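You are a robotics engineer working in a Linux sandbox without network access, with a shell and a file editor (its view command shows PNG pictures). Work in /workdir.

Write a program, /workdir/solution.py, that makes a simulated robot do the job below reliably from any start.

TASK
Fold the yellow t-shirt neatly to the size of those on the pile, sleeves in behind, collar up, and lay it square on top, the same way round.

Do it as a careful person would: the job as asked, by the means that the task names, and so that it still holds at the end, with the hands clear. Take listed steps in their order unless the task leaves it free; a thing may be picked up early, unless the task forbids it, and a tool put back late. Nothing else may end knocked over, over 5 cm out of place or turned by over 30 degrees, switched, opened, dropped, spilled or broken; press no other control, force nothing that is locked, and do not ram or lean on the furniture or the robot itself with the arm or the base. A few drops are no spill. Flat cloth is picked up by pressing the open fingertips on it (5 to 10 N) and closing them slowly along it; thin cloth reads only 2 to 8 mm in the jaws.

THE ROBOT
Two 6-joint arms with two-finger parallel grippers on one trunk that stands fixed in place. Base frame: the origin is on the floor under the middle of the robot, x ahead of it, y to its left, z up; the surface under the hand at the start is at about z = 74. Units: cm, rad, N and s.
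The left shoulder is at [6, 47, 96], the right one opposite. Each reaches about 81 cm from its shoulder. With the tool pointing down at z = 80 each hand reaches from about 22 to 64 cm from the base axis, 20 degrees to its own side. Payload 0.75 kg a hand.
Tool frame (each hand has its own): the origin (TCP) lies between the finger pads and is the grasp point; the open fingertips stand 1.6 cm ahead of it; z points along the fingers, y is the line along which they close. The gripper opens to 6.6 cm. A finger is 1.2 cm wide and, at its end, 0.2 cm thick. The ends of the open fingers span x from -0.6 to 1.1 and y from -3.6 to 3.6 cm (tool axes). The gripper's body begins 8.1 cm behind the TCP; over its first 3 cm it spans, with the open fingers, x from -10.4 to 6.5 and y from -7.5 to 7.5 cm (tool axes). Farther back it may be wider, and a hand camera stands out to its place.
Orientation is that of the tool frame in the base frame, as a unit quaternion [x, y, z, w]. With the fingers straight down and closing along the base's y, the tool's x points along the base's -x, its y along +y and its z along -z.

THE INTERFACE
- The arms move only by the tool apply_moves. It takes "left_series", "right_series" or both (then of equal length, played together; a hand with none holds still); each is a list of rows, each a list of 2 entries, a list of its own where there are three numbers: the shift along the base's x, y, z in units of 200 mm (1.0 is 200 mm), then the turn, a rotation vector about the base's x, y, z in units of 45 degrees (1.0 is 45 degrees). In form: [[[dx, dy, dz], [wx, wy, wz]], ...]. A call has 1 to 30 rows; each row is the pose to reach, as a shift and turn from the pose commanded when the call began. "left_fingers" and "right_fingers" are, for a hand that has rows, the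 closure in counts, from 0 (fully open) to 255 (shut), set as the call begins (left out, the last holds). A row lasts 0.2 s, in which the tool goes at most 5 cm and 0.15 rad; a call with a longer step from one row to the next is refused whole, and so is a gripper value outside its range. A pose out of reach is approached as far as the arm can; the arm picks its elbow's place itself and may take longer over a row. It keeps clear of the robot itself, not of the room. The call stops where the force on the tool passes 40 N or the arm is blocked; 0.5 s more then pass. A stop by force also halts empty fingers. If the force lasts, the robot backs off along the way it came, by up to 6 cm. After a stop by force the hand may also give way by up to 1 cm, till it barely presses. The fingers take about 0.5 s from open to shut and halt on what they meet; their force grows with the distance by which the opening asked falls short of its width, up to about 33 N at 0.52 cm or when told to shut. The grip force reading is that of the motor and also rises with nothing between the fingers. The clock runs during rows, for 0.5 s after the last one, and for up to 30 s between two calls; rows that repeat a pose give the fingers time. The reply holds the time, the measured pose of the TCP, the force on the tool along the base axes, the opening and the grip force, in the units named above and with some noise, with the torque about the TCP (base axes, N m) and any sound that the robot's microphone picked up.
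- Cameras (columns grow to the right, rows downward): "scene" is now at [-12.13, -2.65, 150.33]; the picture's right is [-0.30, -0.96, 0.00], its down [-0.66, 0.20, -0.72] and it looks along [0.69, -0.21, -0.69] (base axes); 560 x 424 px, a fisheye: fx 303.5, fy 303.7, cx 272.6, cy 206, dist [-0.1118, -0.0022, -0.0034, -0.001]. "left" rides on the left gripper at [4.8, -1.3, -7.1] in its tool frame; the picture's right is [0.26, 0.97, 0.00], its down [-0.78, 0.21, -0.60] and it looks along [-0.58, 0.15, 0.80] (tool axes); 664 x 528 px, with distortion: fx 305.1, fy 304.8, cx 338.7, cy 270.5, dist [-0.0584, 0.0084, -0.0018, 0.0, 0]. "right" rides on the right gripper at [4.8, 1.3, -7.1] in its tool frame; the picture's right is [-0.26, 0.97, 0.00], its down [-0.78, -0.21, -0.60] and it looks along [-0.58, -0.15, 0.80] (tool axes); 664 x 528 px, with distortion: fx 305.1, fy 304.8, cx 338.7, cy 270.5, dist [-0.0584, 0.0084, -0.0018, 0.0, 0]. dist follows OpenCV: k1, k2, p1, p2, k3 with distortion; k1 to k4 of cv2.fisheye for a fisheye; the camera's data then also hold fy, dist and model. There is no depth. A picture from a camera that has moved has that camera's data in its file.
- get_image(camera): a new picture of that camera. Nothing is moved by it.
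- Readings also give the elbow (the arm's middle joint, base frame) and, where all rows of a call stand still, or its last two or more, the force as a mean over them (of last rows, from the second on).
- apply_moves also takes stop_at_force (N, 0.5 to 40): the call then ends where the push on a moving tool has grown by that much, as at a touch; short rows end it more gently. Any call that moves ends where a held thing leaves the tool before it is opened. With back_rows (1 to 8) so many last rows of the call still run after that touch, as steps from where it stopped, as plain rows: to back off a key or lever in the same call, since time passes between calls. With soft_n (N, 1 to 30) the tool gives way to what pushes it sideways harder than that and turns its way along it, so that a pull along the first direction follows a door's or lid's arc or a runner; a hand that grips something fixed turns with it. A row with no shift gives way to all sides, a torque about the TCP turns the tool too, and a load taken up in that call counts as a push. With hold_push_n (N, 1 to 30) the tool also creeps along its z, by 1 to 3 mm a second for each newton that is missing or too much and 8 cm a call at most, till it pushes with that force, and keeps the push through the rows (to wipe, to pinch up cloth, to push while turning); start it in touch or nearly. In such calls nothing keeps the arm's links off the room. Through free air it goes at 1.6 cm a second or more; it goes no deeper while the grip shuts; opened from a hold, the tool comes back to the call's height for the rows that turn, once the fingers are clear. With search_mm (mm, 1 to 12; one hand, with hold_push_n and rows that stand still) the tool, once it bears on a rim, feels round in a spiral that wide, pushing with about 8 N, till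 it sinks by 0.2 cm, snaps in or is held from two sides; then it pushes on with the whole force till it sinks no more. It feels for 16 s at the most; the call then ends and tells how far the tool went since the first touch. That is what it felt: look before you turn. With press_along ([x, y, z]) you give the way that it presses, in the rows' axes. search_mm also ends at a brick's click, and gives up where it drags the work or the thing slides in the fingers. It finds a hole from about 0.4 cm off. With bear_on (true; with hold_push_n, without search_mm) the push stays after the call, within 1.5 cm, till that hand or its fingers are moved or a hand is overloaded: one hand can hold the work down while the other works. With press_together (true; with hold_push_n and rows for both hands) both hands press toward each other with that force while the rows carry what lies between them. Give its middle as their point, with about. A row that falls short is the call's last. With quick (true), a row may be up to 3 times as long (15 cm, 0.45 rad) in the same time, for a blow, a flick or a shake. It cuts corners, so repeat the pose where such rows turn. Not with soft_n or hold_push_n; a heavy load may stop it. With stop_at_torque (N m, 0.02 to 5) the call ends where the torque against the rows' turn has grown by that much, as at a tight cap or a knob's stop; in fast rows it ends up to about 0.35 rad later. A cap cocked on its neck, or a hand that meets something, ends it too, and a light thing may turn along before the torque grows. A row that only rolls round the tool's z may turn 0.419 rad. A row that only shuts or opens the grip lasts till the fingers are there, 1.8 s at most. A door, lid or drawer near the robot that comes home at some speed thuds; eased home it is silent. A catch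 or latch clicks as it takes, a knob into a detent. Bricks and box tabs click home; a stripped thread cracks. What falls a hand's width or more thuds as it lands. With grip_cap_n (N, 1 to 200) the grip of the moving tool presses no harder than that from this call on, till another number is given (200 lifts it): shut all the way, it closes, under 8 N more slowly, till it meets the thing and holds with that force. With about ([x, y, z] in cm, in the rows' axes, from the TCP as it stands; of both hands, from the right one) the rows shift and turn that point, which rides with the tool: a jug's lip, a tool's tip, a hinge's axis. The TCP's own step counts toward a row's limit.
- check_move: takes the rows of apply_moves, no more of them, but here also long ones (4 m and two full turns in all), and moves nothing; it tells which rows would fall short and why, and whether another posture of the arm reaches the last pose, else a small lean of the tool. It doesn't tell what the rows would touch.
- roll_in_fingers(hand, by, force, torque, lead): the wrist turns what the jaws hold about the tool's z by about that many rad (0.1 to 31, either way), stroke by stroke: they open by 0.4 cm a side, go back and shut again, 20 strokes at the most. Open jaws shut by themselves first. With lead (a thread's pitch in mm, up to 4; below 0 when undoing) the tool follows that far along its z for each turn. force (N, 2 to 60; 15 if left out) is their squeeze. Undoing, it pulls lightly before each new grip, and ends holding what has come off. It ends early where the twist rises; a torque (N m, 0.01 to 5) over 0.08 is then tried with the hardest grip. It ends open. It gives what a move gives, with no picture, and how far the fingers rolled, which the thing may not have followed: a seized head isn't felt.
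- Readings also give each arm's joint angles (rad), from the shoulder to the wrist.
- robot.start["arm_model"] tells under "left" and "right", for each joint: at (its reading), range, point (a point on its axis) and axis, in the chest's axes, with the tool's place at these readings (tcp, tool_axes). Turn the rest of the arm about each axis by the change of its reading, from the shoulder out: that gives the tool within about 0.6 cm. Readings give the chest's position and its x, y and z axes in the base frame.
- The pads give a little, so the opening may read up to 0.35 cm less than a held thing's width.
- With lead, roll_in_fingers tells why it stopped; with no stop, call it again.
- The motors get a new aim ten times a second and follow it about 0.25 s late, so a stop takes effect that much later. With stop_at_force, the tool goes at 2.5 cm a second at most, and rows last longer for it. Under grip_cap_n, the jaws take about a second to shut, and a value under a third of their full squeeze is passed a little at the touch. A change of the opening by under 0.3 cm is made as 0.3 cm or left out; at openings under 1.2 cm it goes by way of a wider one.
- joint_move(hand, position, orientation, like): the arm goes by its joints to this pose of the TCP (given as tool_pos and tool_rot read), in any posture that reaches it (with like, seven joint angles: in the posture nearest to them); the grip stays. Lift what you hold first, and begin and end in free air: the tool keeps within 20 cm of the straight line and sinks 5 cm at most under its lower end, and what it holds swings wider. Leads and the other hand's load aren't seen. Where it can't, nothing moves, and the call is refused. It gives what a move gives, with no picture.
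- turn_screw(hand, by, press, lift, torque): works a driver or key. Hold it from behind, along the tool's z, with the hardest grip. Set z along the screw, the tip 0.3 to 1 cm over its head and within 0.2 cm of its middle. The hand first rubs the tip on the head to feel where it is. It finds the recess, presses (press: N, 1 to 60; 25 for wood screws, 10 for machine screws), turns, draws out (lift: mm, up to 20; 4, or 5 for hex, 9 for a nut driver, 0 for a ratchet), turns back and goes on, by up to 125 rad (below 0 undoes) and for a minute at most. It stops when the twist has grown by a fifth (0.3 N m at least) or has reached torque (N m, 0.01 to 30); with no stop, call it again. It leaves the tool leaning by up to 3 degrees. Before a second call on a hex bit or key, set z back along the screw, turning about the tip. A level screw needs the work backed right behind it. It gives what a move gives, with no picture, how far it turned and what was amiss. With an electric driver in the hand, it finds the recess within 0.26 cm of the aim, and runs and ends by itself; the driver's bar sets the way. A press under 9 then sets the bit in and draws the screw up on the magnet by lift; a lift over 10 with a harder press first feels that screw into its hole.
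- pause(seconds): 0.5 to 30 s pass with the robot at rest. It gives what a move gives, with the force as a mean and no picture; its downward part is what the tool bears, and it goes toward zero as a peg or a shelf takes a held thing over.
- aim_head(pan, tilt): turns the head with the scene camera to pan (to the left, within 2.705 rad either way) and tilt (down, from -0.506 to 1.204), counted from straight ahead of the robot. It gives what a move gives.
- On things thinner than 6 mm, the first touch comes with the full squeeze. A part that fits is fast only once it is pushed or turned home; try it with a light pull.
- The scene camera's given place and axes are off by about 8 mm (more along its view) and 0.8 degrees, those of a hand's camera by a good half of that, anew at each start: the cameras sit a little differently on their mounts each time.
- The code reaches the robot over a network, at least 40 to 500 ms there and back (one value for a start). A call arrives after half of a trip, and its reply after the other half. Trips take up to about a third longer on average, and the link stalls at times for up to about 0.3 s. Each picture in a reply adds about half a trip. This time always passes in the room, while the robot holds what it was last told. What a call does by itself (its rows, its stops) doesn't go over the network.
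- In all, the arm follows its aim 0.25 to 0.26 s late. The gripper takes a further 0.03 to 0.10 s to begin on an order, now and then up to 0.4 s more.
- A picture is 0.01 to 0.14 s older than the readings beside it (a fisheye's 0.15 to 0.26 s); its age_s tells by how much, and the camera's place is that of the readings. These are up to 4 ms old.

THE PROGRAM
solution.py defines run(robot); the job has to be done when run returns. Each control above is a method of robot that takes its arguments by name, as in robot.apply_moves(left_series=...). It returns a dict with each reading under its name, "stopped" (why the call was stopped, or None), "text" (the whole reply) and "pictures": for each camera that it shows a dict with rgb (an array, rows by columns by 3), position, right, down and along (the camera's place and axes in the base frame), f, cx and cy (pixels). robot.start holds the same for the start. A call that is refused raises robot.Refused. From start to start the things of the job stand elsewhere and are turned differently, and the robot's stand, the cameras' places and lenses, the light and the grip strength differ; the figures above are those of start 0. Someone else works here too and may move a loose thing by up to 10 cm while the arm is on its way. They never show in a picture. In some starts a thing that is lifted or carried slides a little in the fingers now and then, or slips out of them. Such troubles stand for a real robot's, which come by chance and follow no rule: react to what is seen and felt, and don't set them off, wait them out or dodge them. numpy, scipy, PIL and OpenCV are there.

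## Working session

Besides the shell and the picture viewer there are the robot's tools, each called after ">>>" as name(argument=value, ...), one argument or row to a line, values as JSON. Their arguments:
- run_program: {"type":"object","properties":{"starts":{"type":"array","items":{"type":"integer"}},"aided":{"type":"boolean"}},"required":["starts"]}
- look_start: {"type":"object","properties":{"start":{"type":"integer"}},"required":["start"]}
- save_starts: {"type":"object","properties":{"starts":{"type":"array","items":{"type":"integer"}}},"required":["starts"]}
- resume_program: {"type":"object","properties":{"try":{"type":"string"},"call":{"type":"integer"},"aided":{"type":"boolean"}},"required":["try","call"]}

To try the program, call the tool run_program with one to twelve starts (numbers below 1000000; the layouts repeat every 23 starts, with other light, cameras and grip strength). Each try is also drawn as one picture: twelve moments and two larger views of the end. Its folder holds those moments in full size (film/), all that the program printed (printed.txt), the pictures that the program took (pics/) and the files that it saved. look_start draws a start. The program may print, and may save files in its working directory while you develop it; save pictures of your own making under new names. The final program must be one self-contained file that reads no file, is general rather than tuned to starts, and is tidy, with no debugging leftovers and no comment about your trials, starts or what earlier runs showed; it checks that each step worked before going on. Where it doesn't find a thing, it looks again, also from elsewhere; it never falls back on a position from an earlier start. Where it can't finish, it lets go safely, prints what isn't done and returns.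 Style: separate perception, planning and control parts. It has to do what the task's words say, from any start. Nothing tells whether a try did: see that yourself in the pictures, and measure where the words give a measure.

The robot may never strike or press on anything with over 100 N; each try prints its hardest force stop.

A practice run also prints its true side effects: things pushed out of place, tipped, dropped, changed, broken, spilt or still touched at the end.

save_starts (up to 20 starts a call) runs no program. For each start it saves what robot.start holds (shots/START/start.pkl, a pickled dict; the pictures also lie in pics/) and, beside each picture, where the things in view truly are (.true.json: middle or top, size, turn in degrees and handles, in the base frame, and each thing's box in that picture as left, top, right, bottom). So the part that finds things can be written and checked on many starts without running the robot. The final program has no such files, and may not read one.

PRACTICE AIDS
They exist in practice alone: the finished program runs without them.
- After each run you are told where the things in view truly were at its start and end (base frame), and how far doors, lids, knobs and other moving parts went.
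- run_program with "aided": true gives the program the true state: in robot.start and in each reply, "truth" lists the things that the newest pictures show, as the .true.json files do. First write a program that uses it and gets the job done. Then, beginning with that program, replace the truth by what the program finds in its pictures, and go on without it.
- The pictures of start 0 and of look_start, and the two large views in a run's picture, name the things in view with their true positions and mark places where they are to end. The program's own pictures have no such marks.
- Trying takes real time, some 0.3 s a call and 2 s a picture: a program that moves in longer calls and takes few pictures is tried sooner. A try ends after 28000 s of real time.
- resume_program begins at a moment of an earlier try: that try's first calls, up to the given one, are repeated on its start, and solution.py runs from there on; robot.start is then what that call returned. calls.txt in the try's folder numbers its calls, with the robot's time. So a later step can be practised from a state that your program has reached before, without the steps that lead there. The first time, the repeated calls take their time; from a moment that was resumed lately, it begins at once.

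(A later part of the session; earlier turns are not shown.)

```bash
cd /workdir; ls; ls runs | tail -30; wc -l src/*.py; cat src/a_head.py src/b_see.py
```

```text
__pycache__
dev
m.png
m0.png
m1.png
m2.png
m3.png
pics
runs
shots
solution.py
src
src_028
src_032
src_034
src_036
src_037
src_041
src_048
src_049
start0
049_start506
049_start507
049_start508
049_start509
049_start510
049_start511
050_start512
050_start513
050_start514
050_start515
050_start516
050_start517
050_start518
050_start519
050_start520
050_start521
050_start522
050_start526
052_start502
052_start503
052_start513
052_start514
052_start516
052_start517
052_start519
052_start530
052_start531
052_start532
052_start533
052_start534
  102 src/a_head.py
  310 src/b_see.py
  232 src/c_plan.py
  278 src/d_control.py
  193 src/e_job.py
 1115 total
"""Folds a t-shirt that lies on its front and lays it on a pile of folded ones.

The shirt is turned face up by its hem. Each side is then pinched up along its
crease, so that side and sleeve hang free and are laid under; with the first
side the shirt is also swung round to the pile's way. The strip is picked up
across its middle, which folds it in half, and laid on the pile. As that takes
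both hands, the pile is slid into their reach first and back to its place last.

Lengths are in cm and angles in degrees, in the base frame.
"""
import itertools

import cv2
import numpy as np
from scipy import ndimage, optimize
from scipy.spatial.transform import Rotation as Rot

HANDS = ('left', 'right')
SIDE = {'left': 1, 'right': -1}
TABLE = 74.15
TIP = 1.6
OPEN = 6.6
DOWN = Rot.from_quat([0, 1, 0, 0])


class Trouble(Exception):
    """A step did not work."""


def unit(deg):
    return np.array([np.cos(np.radians(deg)), np.sin(np.radians(deg))])


def bearing(v):
    return np.degrees(np.arctan2(v[1], v[0]))


def wrap(deg):
    return (deg + 180) % 360 - 180


def xyz(xy, z):
    return np.array([xy[0], xy[1], z], float)


def both(value):
    return dict.fromkeys(HANDS, value)


class Frame:
    """Axes in the table's plane: u runs towards the collar, v to the left of it."""

    def __init__(self, origin, heading):
        self.origin, self.heading = np.array(origin, float), float(heading)
        self.u = unit(heading)
        self.v = np.array([-self.u[1], self.u[0]])

    def at(self, u, v=0.0):
        return self.origin + np.multiply.outer(u, self.u) + np.multiply.outer(v, self.v)

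    def local(self, points):
        return (np.asarray(points) - self.origin) @ np.array([self.u, self.v]).T

    def moved(self, u=0.0, v=0.0, turn=0.0):
        return Frame(self.at(u, v), self.heading + turn)

    def offset(self, other):
        """The u, v and turn that lead to the other frame."""
        return np.r_[self.local(other.origin), wrap(other.heading - self.heading)]


class Pose:
    """The point between the fingertips. The fingers close along unit(yaw + 90) and point down, tilted towards lean."""

    def __init__(self, p, yaw, lean=(0, 0)):
        self.p, self.yaw, self.lean = np.array(p, float), float(yaw), np.array(lean, float)
        tilt = np.hypot(*self.lean) + 1e-9
        self.along = xyz(np.sin(np.radians(tilt)) * self.lean / tilt, -np.cos(np.radians(tilt)))
        self.tcp = self.p - TIP * self.along

    @staticmethod
    def lean_towards(way):
        return np.degrees(np.arctan2(np.hypot(way[0], way[1]), -way[2])) * unit(bearing(way))

    @classmethod
    def of_tool(cls, tcp, rotation):
        along = rotation.apply([0, 0, 1])
        unturned = cls(tcp + TIP * along, 0, cls.lean_towards(along))
        return cls(unturned.p, -np.degrees((unturned.rotation.inv() * rotation).as_rotvec()[2]), unturned.lean)

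    @property
    def rotation(self):
        return Rot.from_rotvec(np.radians([self.lean[1], -self.lean[0], 0])) * Rot.from_rotvec([0, 0, np.radians(self.yaw)]) * DOWN

    def moved(self, xy=(0, 0), z=0.0):
        return Pose(self.p + xyz(xy, z), self.yaw, self.lean)

    def at(self, z):
        return Pose(xyz(self.p, z), self.yaw, self.lean)

    def toward(self, other, share):
        return Pose(*(a + (b - a) * share for a, b in ((self.p, other.p), (self.yaw, other.yaw), (self.lean, other.lean))))


# ---------------------------------------------------------------- perception

# Half of the shirt's outline as (u, v), from the hem to the nape; u = 0 joins the collar's tips.
PATTERN = np.array([(-39.2, 0), (-39.2, 15), (-16.6, 15), (-17.4, 19), (-9.1, 23.8), (-2.7, 11.6), (0, 4.8), (-0.9, 2.8), (-1.2, 0)])
LENGTH, HALF_WIDTH = -PATTERN[0, 0], PATTERN[1, 1]
FACE_UP_LENGTH = LENGTH - 0.7
# On the shirt's front: the white part of the print, and half of the dark seam below the collar's band.
PRINT = np.array([-13.8, -0.3])
NECKLINE = np.array([(-6.2, 0), (-5.9, 1.4), (-5.1, 2.9), (-3.8, 4.2), (-2.2, 5.2)])
# Half of a folded shirt's outline, about its middle.
FOLDED = np.array([(-10.4, 0), (-10.1, 4.5), (-9, 7.6), (-7, 8.4), (7, 8.7), (8.9, 4.6), (8.6, 0)])
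PILE_SIZE, PILE_HEIGHT = np.array([19.9, 18.0]), 4.0
# The creases' distance from the middle line, and the half fold's from the collar. The hem's half is narrower, to lie
# hidden, and most so on the right (-1), where no sleeve holds the side in when the shirt hangs.
CREASE_AT_COLLAR, CREASE_AT_HEM, HALF_FOLD = 8.4, {1: 7.7, -1: 6.8}, 19.3
TABLE_COLOUR = np.float32([71, 105, 101])       # pictures are balanced to this
CELL = 0.25
GRID_X, GRID_Y = np.arange(14, 80, CELL), np.arange(-68, 50, CELL)


def outline_of(half, spacing=0.5):
    """Evenly spaced points round a symmetric shape."""
    corners = np.vstack([half, half[::-1] * [1, -1]])
    return np.vstack([np.linspace(a, b, int(np.linalg.norm(b - a) / spacing), endpoint=False) for a, b in zip(corners, corners[1:])])


def least_squares(misfit, start, step, **options):
    """Fit with wide central differences, which ride over the grain of a picture."""
    def slopes(x):
        return np.array([(misfit(x + d) - misfit(x - d)) / (2 * step) for d in step * np.eye(len(x))]).T
    return optimize.least_squares(misfit, start, jac=slopes, ftol=1e-4, xtol=1e-4, **options)


class Camera:
    """A picture, with a correction of the camera's place (cm) and turn (a rotation vector), both in its own axes."""

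    def __init__(self, picture, correction=np.zeros(6)):
        axes = np.array([picture[k] for k in ('right', 'down', 'along')])
        self.picture = picture
        self.place = np.array(picture['position']) + correction[:3] @ axes
        self.axes = Rot.from_rotvec(correction[3:] @ axes).apply(axes)

    def pixel(self, points):
        p, k = self.picture, self.picture['dist']
        x, y, z = np.moveaxis((points - self.place) @ self.axes.T, -1, 0)
        r = np.hypot(x, y) + 1e-9
        if p['model'] == 'fisheye':
            t = np.arctan2(r, z)
            t = t * (1 + k[0] * t ** 2 + k[1] * t ** 4 + k[2] * t ** 6 + k[3] * t ** 8)
        else:
            t = r / np.maximum(z, r / 2)
            t = t * (1 + k[0] * t ** 2 + k[1] * t ** 4 + k[4] * t ** 6)
        return np.stack([p['f'] * x / r * t + p['cx'], p['fy'] * y / r * t + p['cy']], -1)

    def colours(self, pixels):
        pixels = pixels.astype(np.float32)
        return cv2.remap(self.picture['rgb'].astype(np.float32), pixels[..., 0], pixels[..., 1], cv2.INTER_LINEAR)


def find_fingertip(camera, pose):
    """The pixel at which the dark, shut fingers end, or None."""
    tip, root = camera.pixel(np.array([pose.p, pose.p - 3 * pose.along]))
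    axes = Frame(tip, bearing(tip - root))
    u, v = np.meshgrid(np.arange(-22, 20, 0.25), np.arange(-22, 22, 0.25), indexing='ij')
    light = cv2.GaussianBlur(camera.colours(axes.at(u, v)).max(-1), (0, 0), 2)
    black, ground = np.percentile(light, 2), np.percentile(light[u > 8], 20)
    labels, count = ndimage.label(ndimage.binary_opening(light < 0.75 * black + 0.25 * ground, iterations=3))
    if not count or black > 0.6 * ground:
        return None
    core = labels == 1 + np.bincount(labels[labels > 0] - 1).argmax()
    distance = ndimage.distance_transform_edt(~core) * 0.25
    ground = np.median(light[(u > u[core].max() - 1) & (np.abs(distance - 3) < 0.5)])
    finger = core | (distance < 2.5) & (light < (black + ground) / 2)
    end = u[finger].max()
    return axes.at(end, v[finger & (u > end - 3)].mean()) if end < u.max() - 3 else None


def fit_calibration(sightings, upright):
    """The camera's correction and each arm's joint offsets, from where the fingertips were seen.

    A sighting is (hand, picture, the tip's place as read, its shift for each joint, pixel). With the hand
    upright the offsets hardly move the tip; upright gives each hand's shift for each joint there.
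    """
    spread = np.r_[0.4, 0.7, 0.95, np.radians([0.45, 0.45, 0.45]), np.radians([2, 1.2, 1.2, 4, 1.5, 1] * 2)]

    def unpack(x):
        x = x * spread
        return x[:6], {'left': x[6:12], 'right': x[12:]}

    def misses(x):
        correction, offsets = unpack(x)
        return np.array([Camera(picture, correction).pixel(tip + shifts @ offsets[hand]) - pixel for hand, picture, tip, shifts, pixel in sightings])

    def misfit(x):
        return np.r_[misses(x).ravel() / 0.6, np.ravel([upright[h] @ offsets for h, offsets in unpack(x)[1].items()]) / 0.3, x]

    if len(sightings) < 5:
        raise Trouble('the camera does not show the fingertips')
    x = least_squares(misfit, np.zeros(18), 0.05, loss='soft_l1', f_scale=2).x
    if np.median(np.linalg.norm(misses(x), axis=1)) > 2:
        raise Trouble('the camera does not show the fingertips where they should be')
    return unpack(x)


class TopView:
    """What a picture shows in the plane at height z: yellow cloth, and where the robot hides the view."""

    def __init__(self, camera, z=TABLE + 0.4):
        self.camera, self.z = camera, z
        self.xy = np.stack(np.meshgrid(GRID_X, GRID_Y, indexing='ij'), -1)
        pixels = camera.pixel(np.dstack([self.xy, np.full(self.xy.shape[:2], z)]))
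        rgb = cv2.GaussianBlur(camera.colours(pixels), (0, 0), 0.8)
        table = rgb[..., 1] > 1.12 * rgb[..., 0] + 5
        if not table.any():
            raise Trouble('the table is not in view')
        self.rgb = rgb * (TABLE_COLOUR / np.median(rgb[table], axis=0))
        warmth, light = self.rgb[..., 0] - self.rgb[..., 2], self.rgb.sum(-1) + 1
        yellow = warmth > 0.2 * light + 10
        if yellow.sum() * CELL ** 2 < 50:
            raise Trouble('no yellow cloth is in view')
        yellow = warmth > (np.median(warmth[yellow]) + np.median(warmth[table])) / 2
        self.cloth = cloth = ndimage.binary_fill_holes(ndimage.binary_opening(yellow, iterations=2))
        dark = ~cloth & (light < 0.55 * TABLE_COLOUR.sum()) & (warmth > -0.07 * light)
        self.hidden = ndimage.binary_dilation(ndimage.binary_opening(dark, iterations=2), iterations=4)
        inside, outside = (cv2.distanceTransform(np.uint8(mask), cv2.DIST_L2, cv2.DIST_MASK_PRECISE) for mask in (cloth, ~cloth))
        self.depth = cv2.GaussianBlur(np.where(cloth, inside - 0.5, 0.5 - outside) * CELL, (0, 0), 1)

    def sample(self, field, points):
        cells = np.moveaxis((points - [GRID_X[0], GRID_Y[0]]) / CELL, -1, 0)
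        return ndimage.map_coordinates(field, cells, output=float, order=1, mode='nearest')

    def new_cloth(self, earlier):
        """The area (cm2) of cloth that lies where the earlier view showed bare table."""
        return np.sum(self.cloth & (earlier.depth < -1) & ~earlier.hidden) * CELL ** 2

    def print_near(self, about):
        """The middle of the print's white part."""
        near = (np.linalg.norm(self.xy - about, axis=-1) < 11) & (self.depth > 1.5)
        paleness = cv2.GaussianBlur(self.rgb[..., 2] / (self.rgb[..., 0] + 1), (0, 0), 1.5)
        if not near.any() or paleness[near].max() < 1.4 * np.median(paleness[near]):
            raise Trouble('the shirt does not lie face up')
        return self.xy[near & (paleness > (np.median(paleness[near]) + paleness[near].max()) / 2)].mean(0)

    def fit(self, frame, outline):
        """The frame moved so that the outline lies on the cloth's edge, and the share of it that does."""
        for reach in (2.0, 0.5):
            seen = outline[self.sample(self.hidden, frame.at(*outline.T)) < 0.5]
            if len(seen) < 0.3 * len(outline):
                return frame, 0.0

            def misfit(x):
                return np.r_[self.sample(self.depth, frame.moved(*x).at(*seen.T)), 0.05 * x]

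            frame = frame.moved(*least_squares(misfit, np.zeros(3), 0.1, loss='cauchy', f_scale=reach).x)
        return frame, np.mean(np.abs(self.sample(self.depth, frame.at(*seen.T))) < 0.8)

    def edge(self, starts, direction, reach=30.0):
        """Median distance from the starts to the cloth's edge that way; nan if the edge is hidden."""
        steps = np.arange(0, reach, 0.1)
        lines = starts[:, None] + steps[:, None] * direction
        first = (self.sample(self.depth, lines) < 0).argmax(1)
        valid = (first > 0) & (self.sample(self.hidden, lines[np.arange(len(lines)), first]) < 0.5)
        return float(np.median(steps[first[valid]])) if valid.any() else np.nan

    def search(self, polygon, headings, near=None):
        """The frame in which the polygon covers most cloth and least bare table, with little cloth just round it."""
        votes = np.where(self.cloth, 1, np.where(self.hidden, 0, -1))[::4, ::4].astype(np.float32)
        middle = (polygon.max(0) + polygon.min(0)) / 2
        size, best = int(np.linalg.norm(polygon - middle, axis=1).max()) + 3, (-np.inf, None)
        for heading in headings:
            stamp = np.zeros((2 * size + 1, 2 * size + 1), np.float32)
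            cv2.fillPoly(stamp, [np.int32(np.round(Frame((size, size), heading).at(*(polygon - middle).T)[:, ::-1]))], 1)
            stamp = 2 * stamp - cv2.dilate(stamp, np.ones((5, 5)))
            score = cv2.filter2D(votes, -1, stamp, borderType=cv2.BORDER_CONSTANT) / np.abs(stamp).sum()
            if near is not None:
                score[np.linalg.norm(self.xy[::4, ::4] - near, axis=-1) > 14] = -1
            i, j = np.unravel_index(score.argmax(), score.shape)
            if score[i, j] > best[0]:
                best = (score[i, j], Frame(self.xy[4 * i, 4 * j], heading).moved(*-middle))
        return best[1]


def find_shirt(view, headings, creases=(), length=LENGTH):
    """Frame of a shirt of this length whose sides (1 left, -1 right) are folded under at these creases."""
    outline = outline_of(PATTERN)
    shape = np.maximum(outline, [-length, -np.inf])
    for side in creases:
        shape[:, 1] = side * np.minimum(side * shape[:, 1], np.interp(shape[:, 0], [-LENGTH, 0], [CREASE_AT_HEM[side] + 0.3, CREASE_AT_COLLAR + 0.3]))
    sleeves = (np.abs(shape[:, 1]) > 11) & (shape[:, 0] > -19)
    frame, share = view.fit(view.search(shape, headings), shape[~sleeves] if length < LENGTH and not creases else shape)
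    if share < 0.4:
        raise Trouble('the shirt does not lie as it should')
    return frame


def find_face_up(view, heading, creases=()):
    return find_shirt(view, heading + np.arange(-30, 31, 6), creases, FACE_UP_LENGTH)


def check_folded_under(view, shirt, side):
    """Makes sure that the table is bare where that side and its sleeve would lie if they were not folded under."""
    u, v = np.meshgrid(np.arange(-36, -3), np.arange(12, 17))
    if np.mean(view.sample(view.depth, shirt.at(u, side * v)) > 0) > 0.15:
        raise Trouble('a side or sleeve is not folded under')


def find_collar(view, shirt, slack=2.4):
    """The frame of a face-up shirt, made true at the collar by the print and, where they show, the neckline and the nape.

    Wrinkles may bring the collar nearer to the print by the slack.
    """
    spot = view.print_near(shirt.at(*PRINT))
    seam, nape = np.vstack([NECKLINE[:0:-1] * [1, -1], NECKLINE]), outline_of(PATTERN)
    chest = seam + 1.1 * (seam - [0.5, 0]) / np.linalg.norm(seam - [0.5, 0], axis=1)[:, None]
    nape = nape[nape[:, 0] > -1.3]
    frames = [Frame(spot, shirt.heading + swing).moved(more - PRINT[0] - 3, -PRINT[1], turn).moved(3)
              for swing in np.arange(-33, 34, 1.0) for more in np.arange(-slack, 1.3, 0.3) for turn in (-7, 0, 7)]
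    points = np.array([frame.at(*np.vstack([seam, chest, nape]).T) for frame in frames])
    light, depth = view.sample(view.rgb[..., 0], points[:, :2 * len(seam)]) + 1, view.sample(view.depth, points)
    contrast = (np.clip(1 - light[:, :len(seam)] / light[:, len(seam):], -0.1, 0.13) * (depth[:, :len(seam)] > 0.4)).mean(1)
    miss = np.minimum(np.abs(depth[:, 2 * len(seam):]), 1.2).mean(1)
    best = np.argmax(contrast - 0.08 * miss)
    return frames[best] if contrast[best] > 0.03 else Frame(spot, shirt.heading).moved(*-PRINT)


def shoulder_droop(view, collar, side):
    """How far the edge of a side's shoulder falls short of where it lies on a smooth shirt."""
    return max(0.0, -view.sample(view.depth, collar.at(np.array([-1.3, -2, -2.6]), side * np.array([8, 9.8, 11.4]))).mean())


def left_shoulder_is_smooth(view, heading):
    try:
        return shoulder_droop(view, find_collar(view, find_face_up(view, heading)), 1) < 1
    except Trouble:
        return False


def lies_flat_beside(view, hem_end, collar_end):
    """Whether a shirt that is held by its left crease lies at its full width to the right of it, and nothing to the left."""
    u, v = Frame(hem_end, bearing(collar_end - hem_end)).local(view.xy[view.cloth]).T
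    beyond = (u > 0) & (u < np.linalg.norm(collar_end - hem_end)) & (v > 2.5) & (v < 8)
    return beyond.sum() * CELL ** 2 < 3 and np.any((np.abs(u - 1) < 5) & (v < -18) & (v > -24))


def edge_near(view, starts, direction, expected, leeway=4.0):
    """How far the cloth reaches from the starts that way; what is expected if its edge is hidden or astray."""
    distance = view.edge(starts, direction)
    return distance if abs(distance - expected) < leeway else expected


def left_excess(view, collar):
    """How much farther from the collar than meant the left crease has come to lie; the right one makes up for it."""
    meant = CREASE_AT_COLLAR + 0.3
    return np.clip(1.3 * (edge_near(view, collar.at(np.linspace(-6, -4, 5)), collar.v, meant, 2.5) - meant), -1.3, 0.8)


def find_hem_corner(view, shirt, side, inside, length):
    """The shirt's axes at a corner of the hem, true at this distance inside the side's edge."""
    def hem_at(v):
        return -20 - edge_near(view, shirt.at(-20, side * (v - inside) + np.linspace(-1.2, 1.2, 5)), -shirt.u, length - 20, 14)

    v = edge_near(view, shirt.at(hem_at(HALF_WIDTH - 1) + np.linspace(3, 7, 5)), side * shirt.v, HALF_WIDTH, 3)
    return shirt.moved(hem_at(v), side * v)


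def find_strip(view, heading):
    """Frame of the shirt with both sides folded under, midway between the edges of its upper half."""
    strip = find_face_up(view, heading, (1, -1))
    for _ in range(2):
        ends = [edge_near(view, strip.at(-12, side * np.linspace(4, 5.6, 5)), strip.u, 12, 7) for side in (1, -1)]
        strip, middles = strip.moved(np.mean(ends) - 11.7), []
        for u in (-5, -HALF_FOLD):
            left, right = (edge_near(view, strip.at(u + np.linspace(-2, 2, 7)), side * strip.v, CREASE_AT_COLLAR) for side in (1, -1))
            middles.append(strip.at(u, (left - right) / 2))
        strip = Frame(middles[1], bearing(middles[0] - middles[1])).moved(HALF_FOLD)
    return strip


def find_pile(view, outline, near=None):
    """Frame of the pile. Without a last known one, its collar is at the end away from the print."""
    if near is not None:
        frame, share = view.fit(view.search(outline, near.heading + np.arange(-18, 19, 6), near.origin), outline)
    else:
        frame = view.search(outline, range(0, 180, 6))
        marks = (np.abs(frame.local(view.xy)).max(-1) < 7) & view.cloth
        paleness = view.rgb[..., 2][marks] / view.rgb[..., 0][marks]
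        way = bearing(frame.origin - view.xy[marks][paleness > np.percentile(paleness, 98)].mean(0))
        frame, share = view.fit(Frame(frame.origin, wrap(frame.heading + 90 * np.round(wrap(way - frame.heading) / 90))), outline)
    if share < 0.5:
        raise Trouble('the pile is not in view')
    return frame


def outline_about(view, frame):
    """The outline of the cloth round the frame's origin, in that frame."""
    ways = np.array([unit(angle) for angle in range(0, 360, 3)])
    outline = ways * [[view.edge(frame.origin[None], frame.at(*way) - frame.origin)] for way in ways]
    return outline[~np.isnan(outline[:, 0])]


def check_on_pile(view, pile):
    """Makes sure, in a view from just above, that the shirt keeps to the pile's size and shows its front in the middle, collar first."""
    pile = find_pile(view, outline_of(FOLDED), pile)
    if np.max(np.ptp(outline_about(view, pile), axis=0) - PILE_SIZE) > 3.5:
        raise Trouble('the shirt juts out over the pile')
    expected = pile.at(*PRINT + [PILE_SIZE[0] / 2 + 0.6, 0])
    if np.linalg.norm(view.print_near(expected) - expected) > 3:
        raise Trouble('the shirt lies askew on the pile')
```

```bash
cd /workdir; cat src/c_plan.py src/d_control.py
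```

```text
# ---------------------------------------------------------------- planning

MOUNT_EDGE, MOUNT_TOP = 17.4, 83.3      # the plate that carries the arms


def tour_for_calibration():
    """Pairs of poses that show the shut fingers' ends, from nearly upright to nearly level."""
    stops = (((40, 20, 98), (0, -30)), ((35, 25, 83), (-30, -5)), ((52, 25, 83), (-10, -15)), ((40, 12, 85), (0, -65)))
    return [{h: Pose(np.multiply(p, (1, s, 1)), -90 * s, np.multiply(lean, (1, s))) for h, s in SIDE.items()} for p, lean in stops]


def mount_clearance(pose):
    """How far the gripper's body keeps from the arms' plate."""
    back, side = unit(pose.yaw), unit(pose.yaw + 90)
    corners = pose.p - 9.7 * pose.along + np.array([xyz(a * back + b * side, 0) for a, b in ((2, 7.5), (2, -7.5), (-3, 7.5), (-3, -7.5), (-6.5, 0))])
    corners[:, 2] += (corners[:, :2] - pose.p[:2] + 9.7 * pose.along[:2]) @ pose.along[:2]
    return np.maximum(corners[:, 0] - MOUNT_EDGE, corners[:, 2] - MOUNT_TOP - 1).min()


def fits_by_mount(arm, pose):
    return mount_clearance(pose) > 0.2 and mount_clearance(arm.as_read(pose)) > 0.4


def grip_pose(arm, xy, yaw, lean=0.0, z=TABLE):
    """The pose in reach that is nearest to this yaw and lean, and to having both fingertips level."""
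    changes = sorted(itertools.product(range(-15, 16, 5), range(-70, 71, 2), range(-16, 17, 2)), key=lambda c: 1.5 * abs(c[0]) + abs(c[1]) + 2.5 * abs(c[2]))
    for turn, more, tilt in changes:
        pose = Pose(xyz(xy, z), yaw + turn, Frame((0, 0), yaw + turn).at(lean + more, tilt))
        if abs(lean + more) <= 50 and arm.stretch(pose) <= arm.EASY_STRETCH and fits_by_mount(arm, pose):
            return pose
    raise Trouble(f'the {arm.name} hand cannot reach the cloth')


class Fold:
    """A pinch with both hands, and the way along which they then carry the cloth.

    grips: where to pinch. further: each hand's shift for another try. outward: the way to slide off at the end.
    heading: which way the collar points afterwards. way(grips): pairs of poses and the length of a row.
    """
    opening, force, loosening = 5.2, 8.5, 2.8
    thickness = both(0.29)      # read in the jaws when all layers are caught
    laying = 0                  # so many last stretches of the way are repeated if the cloth lands in wrinkles


class DrawOut(Fold):
    """Draws a hem that lies too near the arms' plate out to where it can be pinched."""
    opening, thickness, HEM_AT = 4.5, both(0.17), 24.6

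    def __init__(self, arms, shirt, hem):
        self.grips = {h: grip_pose(arms[h], shirt.at(11 - LENGTH, SIDE[h] * 11.5), shirt.heading - SIDE[h] * 90) for h in HANDS}
        self.further, self.outward, self.heading = both(shirt.u), both(0.3 * shirt.u), shirt.heading
        self.pull = {h: max(0.0, self.HEM_AT - hem[h][0] - 1) * shirt.u for h in HANDS}

    def way(self, grips):
        return [({h: grips[h].moved(share * self.pull[h], 1.2) for h in HANDS}, 1.5) for share in (0.2, 1)]


class TurnOver(Fold):
    """Lifts the shirt by its hem and lays it down on its back, collar to the near left."""
    opening, force, loosening, thickness, laying = 3.0, 6, 2.0, both(0.17), 4
    BITE, ASIDE = 1.4, 13
    FIRST, LAST = Frame((33, 30), -56), Frame((52.2, -3.3), -60)

    def __init__(self, arms, shirt, hem, pile):
        self.hem = Frame((hem['left'] + hem['right']) / 2, shirt.heading).moved(self.BITE)
        self.grips = {h: grip_pose(arms[h], hem[h] + self.BITE * shirt.u, shirt.heading - SIDE[h] * 90) for h in HANDS}
        clear = np.array([0, max(0.0, pile.at(*outline_of(FOLDED).T)[:, 1].max() + 13 - self.LAST.origin[1])])
        self.first, self.last = (Frame(frame.origin + clear, frame.heading) for frame in (self.FIRST, self.LAST))
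        self.further, self.outward, self.heading = both(0.4 * shirt.u), both(self.last.u), self.last.heading + 180

    def way(self, grips):
        hem, first, last, drop = self.hem, self.first, self.last, LENGTH - 1.5 - self.BITE

        def hands(frame, z, lean=0):
            return {h: Pose(xyz(frame.at(0, SIDE[h] * (self.ASIDE + 0.2)), TABLE + z), frame.heading - SIDE[h] * 90, lean * frame.u) for h in HANDS}

        def laying(short):
            share = short / np.linalg.norm(last.origin - first.origin)
            return Frame(last.origin + (first.origin - last.origin) * share, last.heading + (first.heading - last.heading) * share)

        return [(hands(hem.moved(3), 4), 2.5), (hands(hem.moved(8), 20, 10), 3.5),
                (hands(first.moved(4), drop + 3, 15), 3.5), (hands(first, drop + 3, 15), 2),
                (hands(first.moved(2), drop - 0.5, 10), 2), (hands(laying(drop / 2 + 2), drop / 2), 2.5),
                (hands(laying(5.5), 3.5), 2.5), (hands(last, 1.8), 2)]


def crease_points(collar, hem, side):
    """Where the left hand (by the collar) and the right one (by the hem's corner) pinch the crease of a side."""
    return {'left': collar.at(-4.7, side * CREASE_AT_COLLAR), 'right': hem.at(3.3, side * (CREASE_AT_HEM[side] - HALF_WIDTH))}


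class FirstSide(Fold):
    """Hangs the shirt from its left crease, swings it round and lays it down, collar away, on its side and sleeve."""
    TAUT, laying = 0.4, 3

    def __init__(self, arms, collar, hem):
        points = crease_points(collar, hem, 1)
        along = bearing(points['left'] - points['right']) % 360
        self.grips = {'left': grip_pose(arms['left'], points['left'], along - 180, 8), 'right': grip_pose(arms['right'], points['right'], along)}
        self.further, self.outward, self.heading = {'left': 0.7 * collar.v - 0.6 * collar.u, 'right': 0.7 * collar.u}, both(unit(107)), 15

    def way(self, grips):
        line = grips['left'].p[:2] - grips['right'].p[:2]
        crease, span = Frame(grips['left'].p[:2], bearing(line) % 360), np.linalg.norm(line) + self.TAUT
        drop = CREASE_AT_COLLAR + PATTERN[:, 1].max() + 0.2

        def hands(collar_end, heading, z, left_lean=(0, 0), right_lean=(0, 0)):
            axes = Frame(collar_end, heading)
            return {'left': Pose(xyz(axes.origin, TABLE + z), heading - 180, axes.at(*left_lean) - axes.origin),
                    'right': Pose(xyz(axes.at(-span), TABLE + z), heading, axes.at(*right_lean) - axes.origin)}

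        return [({h: grips[h].moved(-0.5 * crease.v, 3) for h in HANDS}, 2.2), (hands(crease.at(0, -7), crease.heading, 17, (-10, 0)), 3),
                (hands((36, 19.5), 125, drop, (-8, 0)), 3), (hands((44, 12), 90, drop), 3), (hands((53, 0), 45, drop, right_lean=(5, 0)), 3),
                (hands((57, -7), 21, drop - 1, right_lean=(8, 0)), 2), (hands((57, -4.5), 20, drop - 4.5, right_lean=(8, 0)), 2),
                (hands((57, 7), 19, 15.5, right_lean=(5, 0)), 2.2), (hands((57, 19.5), 18, 3, right_lean=(3, 12)), 2.2),
                (hands((56.5, 23.5), 17, 1.2, right_lean=(3, 20)), 1.6)]


class SecondSide(Fold):
    """Lifts the right crease across the shirt, which draws the side and sleeve in, and lays it back over them."""
    thickness = {'left': 0.34, 'right': 0.29}
    LIFT = {'left': 13.5, 'right': 9}
    ARC = ((1.03, 1.05), (1.03, 0.75), (0.55, 0.42))       # across and up, in lifts; the flap leans on the body on the way back

    def __init__(self, arms, collar, hem):
        points = crease_points(collar, hem, -1)
        self.grips = {'left': grip_pose(arms['left'], points['left'], collar.heading),
                      'right': grip_pose(arms['right'], points['right'], collar.heading + 180, -6)}
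        self.further, self.outward, self.heading = {'left': -0.6 * collar.u, 'right': 0.7 * collar.u}, both(-collar.v), collar.heading

    def way(self, grips):
        inward = -self.outward['left']
        return [({h: grips[h].moved(z=2) for h in HANDS}, 2.2),
                *(({h: grips[h].moved(across * self.LIFT[h] * inward, up * self.LIFT[h]) for h in HANDS}, 2) for across, up in self.ARC),
                ({h: grips[h].moved(0.3 * inward, 0.8) for h in HANDS}, 1.8)]


class OntoPile(Fold):
    """Hangs the strip in half and lays it on the pile from the collar's end."""
    opening, thickness = 5.5, both(0.45)
    ASIDE, LEAN, SLANT = 3.0, 42, 0.15
    FIRST, LAST = 11.3, 11.9 - HALF_FOLD        # the hands' first and last place along the pile

    NUDGE = 0.6                                 # sliding the pile home moves the shirt on it that way

    def __init__(self, arms, strip, pile, home):
        self.middle, self.pile = strip.moved(-HALF_FOLD), pile.moved(0, -np.clip(pile.offset(home)[1] / 5, -1, 1) * self.NUDGE)
        self.grips = {h: grip_pose(arms[h], self.middle.at(-s * self.SLANT, s * self.ASIDE), strip.heading - s * 90, self.LEAN, TABLE + 0.3)
                      for h, s in SIDE.items()}
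        self.further, self.outward, self.heading = {h: -0.2 * SIDE[h] * strip.v for h in HANDS}, both(-pile.u), pile.heading

    def way(self, grips):
        aside = {h: self.middle.local(grips[h].p[:2])[1] + 0.1 * SIDE[h] for h in HANDS}
        first, free = self.pile.moved(self.FIRST), PILE_HEIGHT + 21

        def hands(frame, z):
            return {h: Pose(xyz(frame.at(0, aside[h]), grips[h].p[2] + z), frame.heading - SIDE[h] * 90, -SIDE[h] * self.LEAN * frame.v) for h in HANDS}

        return [(hands(self.middle, 2.5), 2), (hands(self.middle, free - PILE_HEIGHT), 2.5), (hands(first.moved(0, 14), free), 2.5),
                (hands(first, free), 2), (hands(first.moved(-0.8), free - 3.5), 1.5),
                (hands(first.moved(-9.6), PILE_HEIGHT + 9.2), 1.8), (hands(self.pile.moved(self.LAST), PILE_HEIGHT + 2), 1.8)]

    @classmethod
    def misplacement(cls, arms, pile):
        """How far a pile lies beyond the left hand's reach, too near the arms' plate, the trunk or the strip, or turned too far."""
        wrist = pile.at(cls.LAST, cls.ASIDE + arms['left'].hand_length * np.sin(np.radians(cls.LEAN)))
        return np.array([np.linalg.norm(pile.at(cls.FIRST, cls.ASIDE) - arms['left'].shoulder[:2]) - 75.5,
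                         MOUNT_EDGE + 4.9 - pile.at(cls.LAST - 2.5, np.array([-cls.ASIDE, cls.ASIDE]))[:, 0].min(), MOUNT_EDGE + 4.4 - wrist[0],
                         pile.at(*outline_of(FOLDED).T)[:, 1].max() + 5.5, (abs(wrap(pile.heading - 5)) - 25) / 4])


class Push:
    """A slide of the pile by two fingertips at the foot of one side: its way, in degrees from the collar's, and the arc."""
    EFFORT = {90: 0.4, -90: 0.4, 0: 0.8, 180: 1.2}
    HEIGHT, GYRATION, RUN_UP = TABLE + 0.7, 10.0, 2.0
    MOST = np.array([40, 7, 2.0])

    def __init__(self, pile, way, side, length, drift, bend):
        self.pile, self.way, self.length, self.drift, self.bend = pile, way, length, drift, bend
        self.depth, self.twist = side
        self.aside = -(np.radians(bend) * self.GYRATION ** 2 + 9 * np.sin(np.radians(drift))) / np.cos(np.radians(drift))

    def pile_after(self, travel):
        turn = self.bend * travel
        return Frame(self.pile.origin + travel * unit(self.pile.heading + self.way + self.drift + turn / 2), self.pile.heading + turn)

    def hand(self, travel):
        """The hand's pose when the pile has gone this far; below zero it has not met the pile yet."""
        ahead = self.pile_after(max(travel, 0)).moved(turn=self.way)
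        return Pose(xyz(ahead.at(min(travel, 0) - self.depth, np.clip(self.aside, -4.5, 4.5)), self.HEIGHT), ahead.heading + self.twist)

    def strain(self, arm):
        """By how much the push asks more than the fingers, the arm or the room give."""
        excess = [abs(self.aside) - 7]
        for pose in (self.hand(-self.RUN_UP), self.hand(self.length)):
            excess += [(arm.stretch(pose) - arm.LONGEST_STRETCH) / 11, 1.5 - mount_clearance(pose), (abs(arm.roll(pose)) - 155) / 5]
        return np.maximum(excess, 0)

    def stroke(self, travel):
        return [self.hand(part) for part in (-self.RUN_UP, *np.linspace(0, travel, 2 + int(travel / 4)))]


def plan_push(arm, pile, misplacement, sides):
    """The first of the one or two pushes that most easily bring the pile's misplacement well under zero."""
    def pushes(x, ways):
        chain = []
        for way, arc in zip(ways, np.reshape(x, (-1, 3)) * Push.MOST):
            chain.append(Push(chain[-1].pile_after(chain[-1].length) if chain else pile, way, sides[way], *arc))
        return chain

    def shortfall(chain):
        return np.maximum(misplacement(chain[-1].pile_after(chain[-1].length)) + 1.2, 0)

    def misfit(x, ways):
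        chain = pushes(x, ways)
        return np.r_[shortfall(chain), 0.35 * x, 2 * np.concatenate([push.strain(arm) for push in chain])]

    best = (np.inf, None)
    for count in (1, 2):
        straight = [np.ravel([(length, 0, 0) for length in lengths]) for lengths in itertools.product(np.linspace(0.03, 0.9, 9), repeat=count)]
        for ways in itertools.permutations(Push.EFFORT, count):
            effort = sum(Push.EFFORT[way] for way in ways)
            if effort >= best[0]:
                continue
            start = min(straight, key=lambda x: np.linalg.norm(shortfall(pushes(x, ways))))
            fit = optimize.least_squares(misfit, start, args=(ways,), bounds=([0, -1, -1] * count, 1), x_scale=[0.1, 1, 1] * count, ftol=0.01, max_nfev=15)
            first = pushes(fit.x, ways)[0]
            if fit.cost + effort < best[0] and first.length > 0.5 and first.strain(arm).max() < 0.5:
                best = (fit.cost + effort, first)
    return best[1]


# ---------------------------------------------------------------- control

class Arm:
    """An arm's kinematics, its readings and what it was last told."""
    EASY_STRETCH, LONGEST_STRETCH = 57.5, 58.8
    FRICTION_LAG = np.radians([0.2, 1.0, 0.45, 0.3, 0.2, 0.15])

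    def __init__(self, name, start):
        model, chest = start['arm_model'][name], np.array(start['chest position'])
        self.name = name
        self.joints = [i for i, axis in enumerate(model['axis']) if np.linalg.norm(axis) > 0.5]
        self.zero = np.array(model['at'])[self.joints]
        self.points = np.array(model['point'])[self.joints] + chest
        self.axes = np.array(model['axis'])[self.joints]
        self.axes /= np.linalg.norm(self.axes, axis=1)[:, None]
        self.tcp, self.tool_axes = np.array(model['tcp']) + chest, Rot.from_matrix(np.array(model['tool_axes']).T).as_matrix()
        self.shoulder, self.hand_length = self.points[1], np.linalg.norm(self.tcp - self.points[4])
        self.offsets, self.lag = np.zeros(6), np.zeros(6)
        self.read(start)
        self.settle(self.pose)

    def read(self, reply):
        self.reply = reply
        angles = np.array(reply[self.name + '_joint angles'])[self.joints]
        tool = np.array(reply[self.name + '_tool_pos']), Rot.from_quat(reply[self.name + '_tool_rot'])
        self.pose = self.unwound(Pose.of_tool(*self.shifted(*tool, angles, self.offsets)))
        self.angles, self.width = angles + self.offsets, reply[self.name + '_gripper_width']

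    def calibrate(self, offsets):
        """From now on take the joints to stand this far from their readings."""
        self.offsets = offsets
        self.read(self.reply)
        self.settle(self.pose)

    def wrist(self, pose):
        return pose.tcp - self.hand_length * pose.along - self.shoulder

    def stretch(self, pose):
        return np.linalg.norm(self.wrist(pose))

    def roll(self, pose):
        return wrap(pose.yaw - bearing(self.wrist(pose)))

    def unwound(self, pose):
        """The pose with its yaw counted so that the wrist passes none of its stops on the way to another."""
        return Pose(pose.p, bearing(self.wrist(pose)) + self.roll(pose), pose.lean)

    def within_reach(self, pose):
        """The pose, leant away from the shoulder as far as the arm's length asks."""
        straight = Pose(pose.p, pose.yaw, Pose.lean_towards(pose.p - self.shoulder))

        def excess(share):
            return self.stretch(pose.toward(straight, share)) - self.LONGEST_STRETCH

        if excess(0) <= 0:
            return pose
        return straight if excess(1) >= 0 else pose.toward(straight, optimize.brentq(excess, 0, 1, xtol=0.003))

    def forward(self, angles):
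        """The TCP, the tool's rotation and their Jacobian."""
        turned, shift, points, axes = np.eye(3), np.zeros(3), [], []
        for turn, axis, point in zip(Rot.from_rotvec(self.axes * (angles - self.zero)[:, None]).as_matrix(), self.axes, self.points):
            points.append(turned @ point + shift)
            axes.append(turned @ axis)
            shift, turned = shift + turned @ (point - turn @ point), turned @ turn
        tcp, axes = turned @ self.tcp + shift, np.array(axes)
        return tcp, Rot.from_matrix(turned @ self.tool_axes), np.vstack([np.cross(axes, tcp - np.array(points)).T, axes.T])

    def inverse(self, pose, angles):
        weight, wanted = np.array([1, 1, 1, 20, 20, 20.]), pose.rotation
        for _ in range(20):
            tcp, rotation, jacobian = self.forward(angles)
            error = np.r_[pose.tcp - tcp, (wanted * rotation.inv()).as_rotvec()] * weight
            if np.abs(error).max() < 0.01:
                break
            jacobian = jacobian * weight[:, None]
            step = np.linalg.solve(jacobian.T @ jacobian + 0.3 * np.eye(6), jacobian.T @ error)
            angles = angles + step * min(1, 0.4 / np.abs(step).max())
        return angles

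    def shifted(self, tcp, rotation, angles, change):
        """Where the tool gets by this change of the joints."""
        (p0, r0, _), (p1, r1, _) = self.forward(angles), self.forward(angles + change)
        return tcp + p1 - p0, r1 * r0.inv() * rotation

    def tip_shifts(self, pose):
        """The fingertips' shift for a radian of each joint."""
        jacobian = self.forward(self.inverse(pose, self.angles))[2]
        return jacobian[:3] + np.cross(jacobian[3:].T, TIP * pose.along).T

    def as_read(self, pose):
        return Pose.of_tool(*self.shifted(pose.tcp, pose.rotation, self.inverse(pose, self.angles), -self.offsets))

    def led(self, pose, angles):
        """The command under which the joints' offsets and friction leave the tool at the pose."""
        return self.shifted(pose.tcp, pose.rotation, angles, self.lag - self.offsets)

    def commands(self, path, pressing):
        angles, commands = self.inverse(self.goal, self.angles), [self.command]
        for pose in path:
            before, angles = angles, self.inverse(pose, angles)
            if not pressing:
                change = angles - before
                self.lag = self.lag + (self.FRICTION_LAG * np.sign(change) - self.lag) * np.clip(np.abs(change) / np.radians(0.5), 0, 1)
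            commands.append(self.led(pose, angles))
        return commands

    def settle(self, goal, pressing=False, stopped=False):
        """Take up where a call has left the arm, so that the next one makes up for its sag."""
        self.goal = goal
        if stopped:
            self.goal, self.lag = self.pose, np.zeros(6)
        elif pressing:
            sink = np.linalg.lstsq(self.forward(self.angles)[2], [0, 0, -0.5, 0, 0, 0], rcond=None)[0]
            self.lag = sink + self.FRICTION_LAG * np.clip(sink / np.radians(0.2), -1, 1)
            self.goal = Pose(self.pose.p, goal.yaw, goal.lean)
        self.command = self.led(self.pose, self.angles)


class Hands:
    """Moves and grips of both arms."""
    HELD = both(0.17)       # read in the jaws with any cloth at all
    TRAVEL_HEIGHT = 85

    def __init__(self, robot):
        self.robot = robot
        self.arms = {h: Arm(h, robot.start) for h in HANDS}

    @staticmethod
    def pressing(force):
        return dict(hold_push_n=force, press_along=[0, 0, -1])

    def goals(self, hands=HANDS):
        return {h: self.arms[h].goal for h in hands}

    def play(self, paths, opening=None, **options):
        """Follow equally long paths, a row for each pose. Returns why that was cut short, or None."""
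        pressing = 'hold_push_n' in options
        paths = {h: [self.arms[h].within_reach(pose) for pose in path] for h, path in paths.items()}
        commands = [self.arms[h].commands(path, pressing) for h, path in paths.items()]
        rows = []
        for before, after in zip(zip(*commands), list(zip(*commands))[1:]):
            steps = [(b[0] - a[0], (b[1] * a[1].inv()).as_rotvec()) for a, b in zip(before, after)]
            parts = 1 + int(max(max(np.linalg.norm(shift) / 4.95, np.linalg.norm(turn) / 0.148) for shift, turn in steps))
            rows += [[(p + shift * i / parts, Rot.from_rotvec(turn * i / parts) * r) for (p, r), (shift, turn) in zip(before, steps)]
                     for i in range(1, parts + 1)]
        if opening is not None:
            options.update({h + '_fingers': int(round(255 * (1 - opening / OPEN))) for h in paths})
        stopped = None
        while rows and not stopped:
            count = self.rows_in_call(rows, [self.arms[h].command[1] for h in paths])
            for h, series in zip(paths, zip(*rows[:count])):
                p0, r0 = self.arms[h].command
                options[h + '_series'] = [[((p - p0) / 20).tolist(), ((r * r0.inv()).as_rotvec() / (np.pi / 4)).tolist()] for p, r in series]
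                self.arms[h].command = series[-1]
            reply, rows = self.robot.apply_moves(**options), rows[count:]
            stopped = reply['stopped'] or next((f'{key}: {value}' for key, value in reply.items() if 'approached as far' in key), None)
        for h, arm in self.arms.items():
            arm.read(reply)
            if h in paths:
                arm.settle(paths[h][-1], pressing, stopped)
        return stopped

    @staticmethod
    def rows_in_call(rows, rotations):
        """As many as a call takes, short of half a turn."""
        for count, row in enumerate(rows[:30]):
            if any((r * r0.inv()).magnitude() > 2.9 for (_, r), r0 in zip(row, rotations)):
                return count
        return 30

    def follow(self, way, **options):
        """Go in straight lines by the way's poses, each with the length of a row; the hands arrive together."""
        now = self.goals(way[0][0])
        paths = {h: [] for h in now}
        for poses, stride in way:
            poses = {h: self.arms[h].unwound(pose) for h, pose in poses.items()}
            count = 1 + int(max(max(np.linalg.norm(poses[h].tcp - now[h].tcp) / stride,
                                    np.hypot(poses[h].yaw - now[h].yaw, np.linalg.norm(poses[h].lean - now[h].lean)) / 7.7) for h in now))
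            for h in now:
                paths[h] += [now[h].toward(poses[h], i / count) for i in range(1, count + 1)]
            now = poses
        return self.play(paths, **options)

    def stay(self, hands, rows, **options):
        return self.play({h: [self.arms[h].goal] * rows for h in hands}, **options)

    def near(self, poses, distance):
        return all(np.linalg.norm(self.arms[h].pose.p - pose.p) < distance for h, pose in poses.items())

    def thinner_than(self, thickness, share=1.0):
        """The hands that hold less cloth than this share of their thickness."""
        return [h for h, arm in self.arms.items() if arm.width < share * thickness[h]]

    def travel(self, poses, opening=None, then=()):
        """Go to the poses over whatever lies on the table; hands that are in each other's way go one at a time."""
        way = [{h: pose.at(max(pose.p[2], self.TRAVEL_HEIGHT)) for h, pose in stage.items()} for stage in (self.goals(poses), poses)]
        stopped = self.follow([(stage, 4.5) for stage in way] + list(then or [(poses, 4.5)]), opening=opening)
        if stopped and len(poses) > 1 and not then:
            for h in (*poses, *poses):
                if not self.near({h: poses[h]}, 4):
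                    stopped = self.travel({h: poses[h]})
        return stopped

    def hover(self, grips, opening):
        """Bring the open fingertips to just over the cloth; tells whether they got there."""
        near = {h: pose.moved(z=0.6 + 0.6 * np.linalg.norm(pose.along[:2])) for h, pose in grips.items()}
        self.travel(grips, opening, [({h: pose.moved(z=3.3) for h, pose in near.items()}, 4.5), (near, 2.2)])
        return self.near(near, 2)

    def spread(self, hands, opening):
        """Open the fingers along the cloth, which flattens what they had gathered, and lift them off it."""
        self.stay(hands, 3, opening=opening, grip_cap_n=200, **self.pressing(3))
        self.follow([({h: pose.moved(z=1.8) for h, pose in self.goals(hands).items()}, 1.5)])

    def pinch(self, grips, force):
        """Press on the cloth and shut the fingers along it. Returns the grips at the height where that was."""
        self.play({h: [pose.at(self.arms[h].goal.p[2])] * 5 for h, pose in grips.items()}, **self.pressing(force))
        if self.stay(grips, 6, opening=0, grip_cap_n=30, **self.pressing(force)):
            self.stay(grips, 5, opening=0)
        return {h: pose.at(self.arms[h].pose.p[2]) for h, pose in grips.items()}

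    def pick_up(self, fold, thickness):
        """Pinch the cloth and try the hold on the first stretch of the fold's way; a hand that misses a layer tries again a little further on.

        Returns that way, or None with the hands open and off the cloth.
        """
        grips, trying = dict(fold.grips), HANDS
        for harder in (0, 1.5, 3):
            grips.update(self.pinch({h: grips[h] for h in trying}, fold.force + harder))
            trying = self.thinner_than(thickness)
            if not trying:
                way = fold.way(grips)
                self.follow(way[:1])
                trying = self.thinner_than(thickness, 0.85)
                if not trying:
                    return way
                self.follow([({h: pose.moved(z=0.4) for h, pose in grips.items()}, 1.5)])
            self.spread(trying, fold.opening + 0.4)
            grips.update({h: grips[h].moved(fold.further[h]) for h in trying})
            self.follow([({h: grips[h].moved(z=z) for h in trying}, 1.2) for z in (1.8, 0.6)])
        self.spread(HANDS, fold.opening)
        return None

    def carry(self, way):
        """Take the cloth on along the way, one stretch to a call, so that the arms' sag is made up for as it changes.

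        Where it slips from a hand or the arms cannot go on, it is taken back. Tells whether it got to the end.
        """
        for done, (poses, stride) in enumerate(way[1:], 1):
            stopped = self.follow([(poses, stride)])
            if self.thinner_than(self.HELD, 0.6) or stopped and not self.near(poses, 4):
                self.follow(way[:done][::-1])
                return False
        return True

    def release(self, outward, opening):
        """Open a little, slide off the fold, each hand its way, and draw the fingers out lengthwise, so that they hook nothing."""
        self.stay(outward, 1, opening=opening)
        self.follow([({h: pose.moved(far * outward[h] - back * pose.along[:2], -back * pose.along[2]) for h, pose in self.goals(outward).items()}, stride)
                     for far, back, stride in ((2.5, 0.5, 2.2), (3, 8, 4))])

    def shove(self, arm, stroke):
        """Feel for the table where the stroke begins, follow it just above, higher if the fingers rub, and draw back. Returns where they got to."""
        start = stroke[0]
        self.travel({arm.name: start}, OPEN, [({arm.name: start.moved(-unit(start.yaw), 5)}, 4.5), ({arm.name: start}, 2)])
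        self.stay([arm.name], 5, **self.pressing(2))
        level = np.clip(arm.pose.p[2], TABLE - 0.5, TABLE + 0.6) + 0.5
        for pose in stroke:
            if self.follow([({arm.name: pose.at(level)}, 1.3)]):
                break
            if arm.reply[arm.name + '_ft_force'][2] > 6:
                level = max(level, arm.pose.p[2]) + 0.3
        reached = arm.pose
        self.follow([({arm.name: arm.goal.moved(-far * unit(arm.goal.yaw), z)}, 2.5) for far, z in ((1.5, 0.5), (2.5, 8))])
        return reached
```

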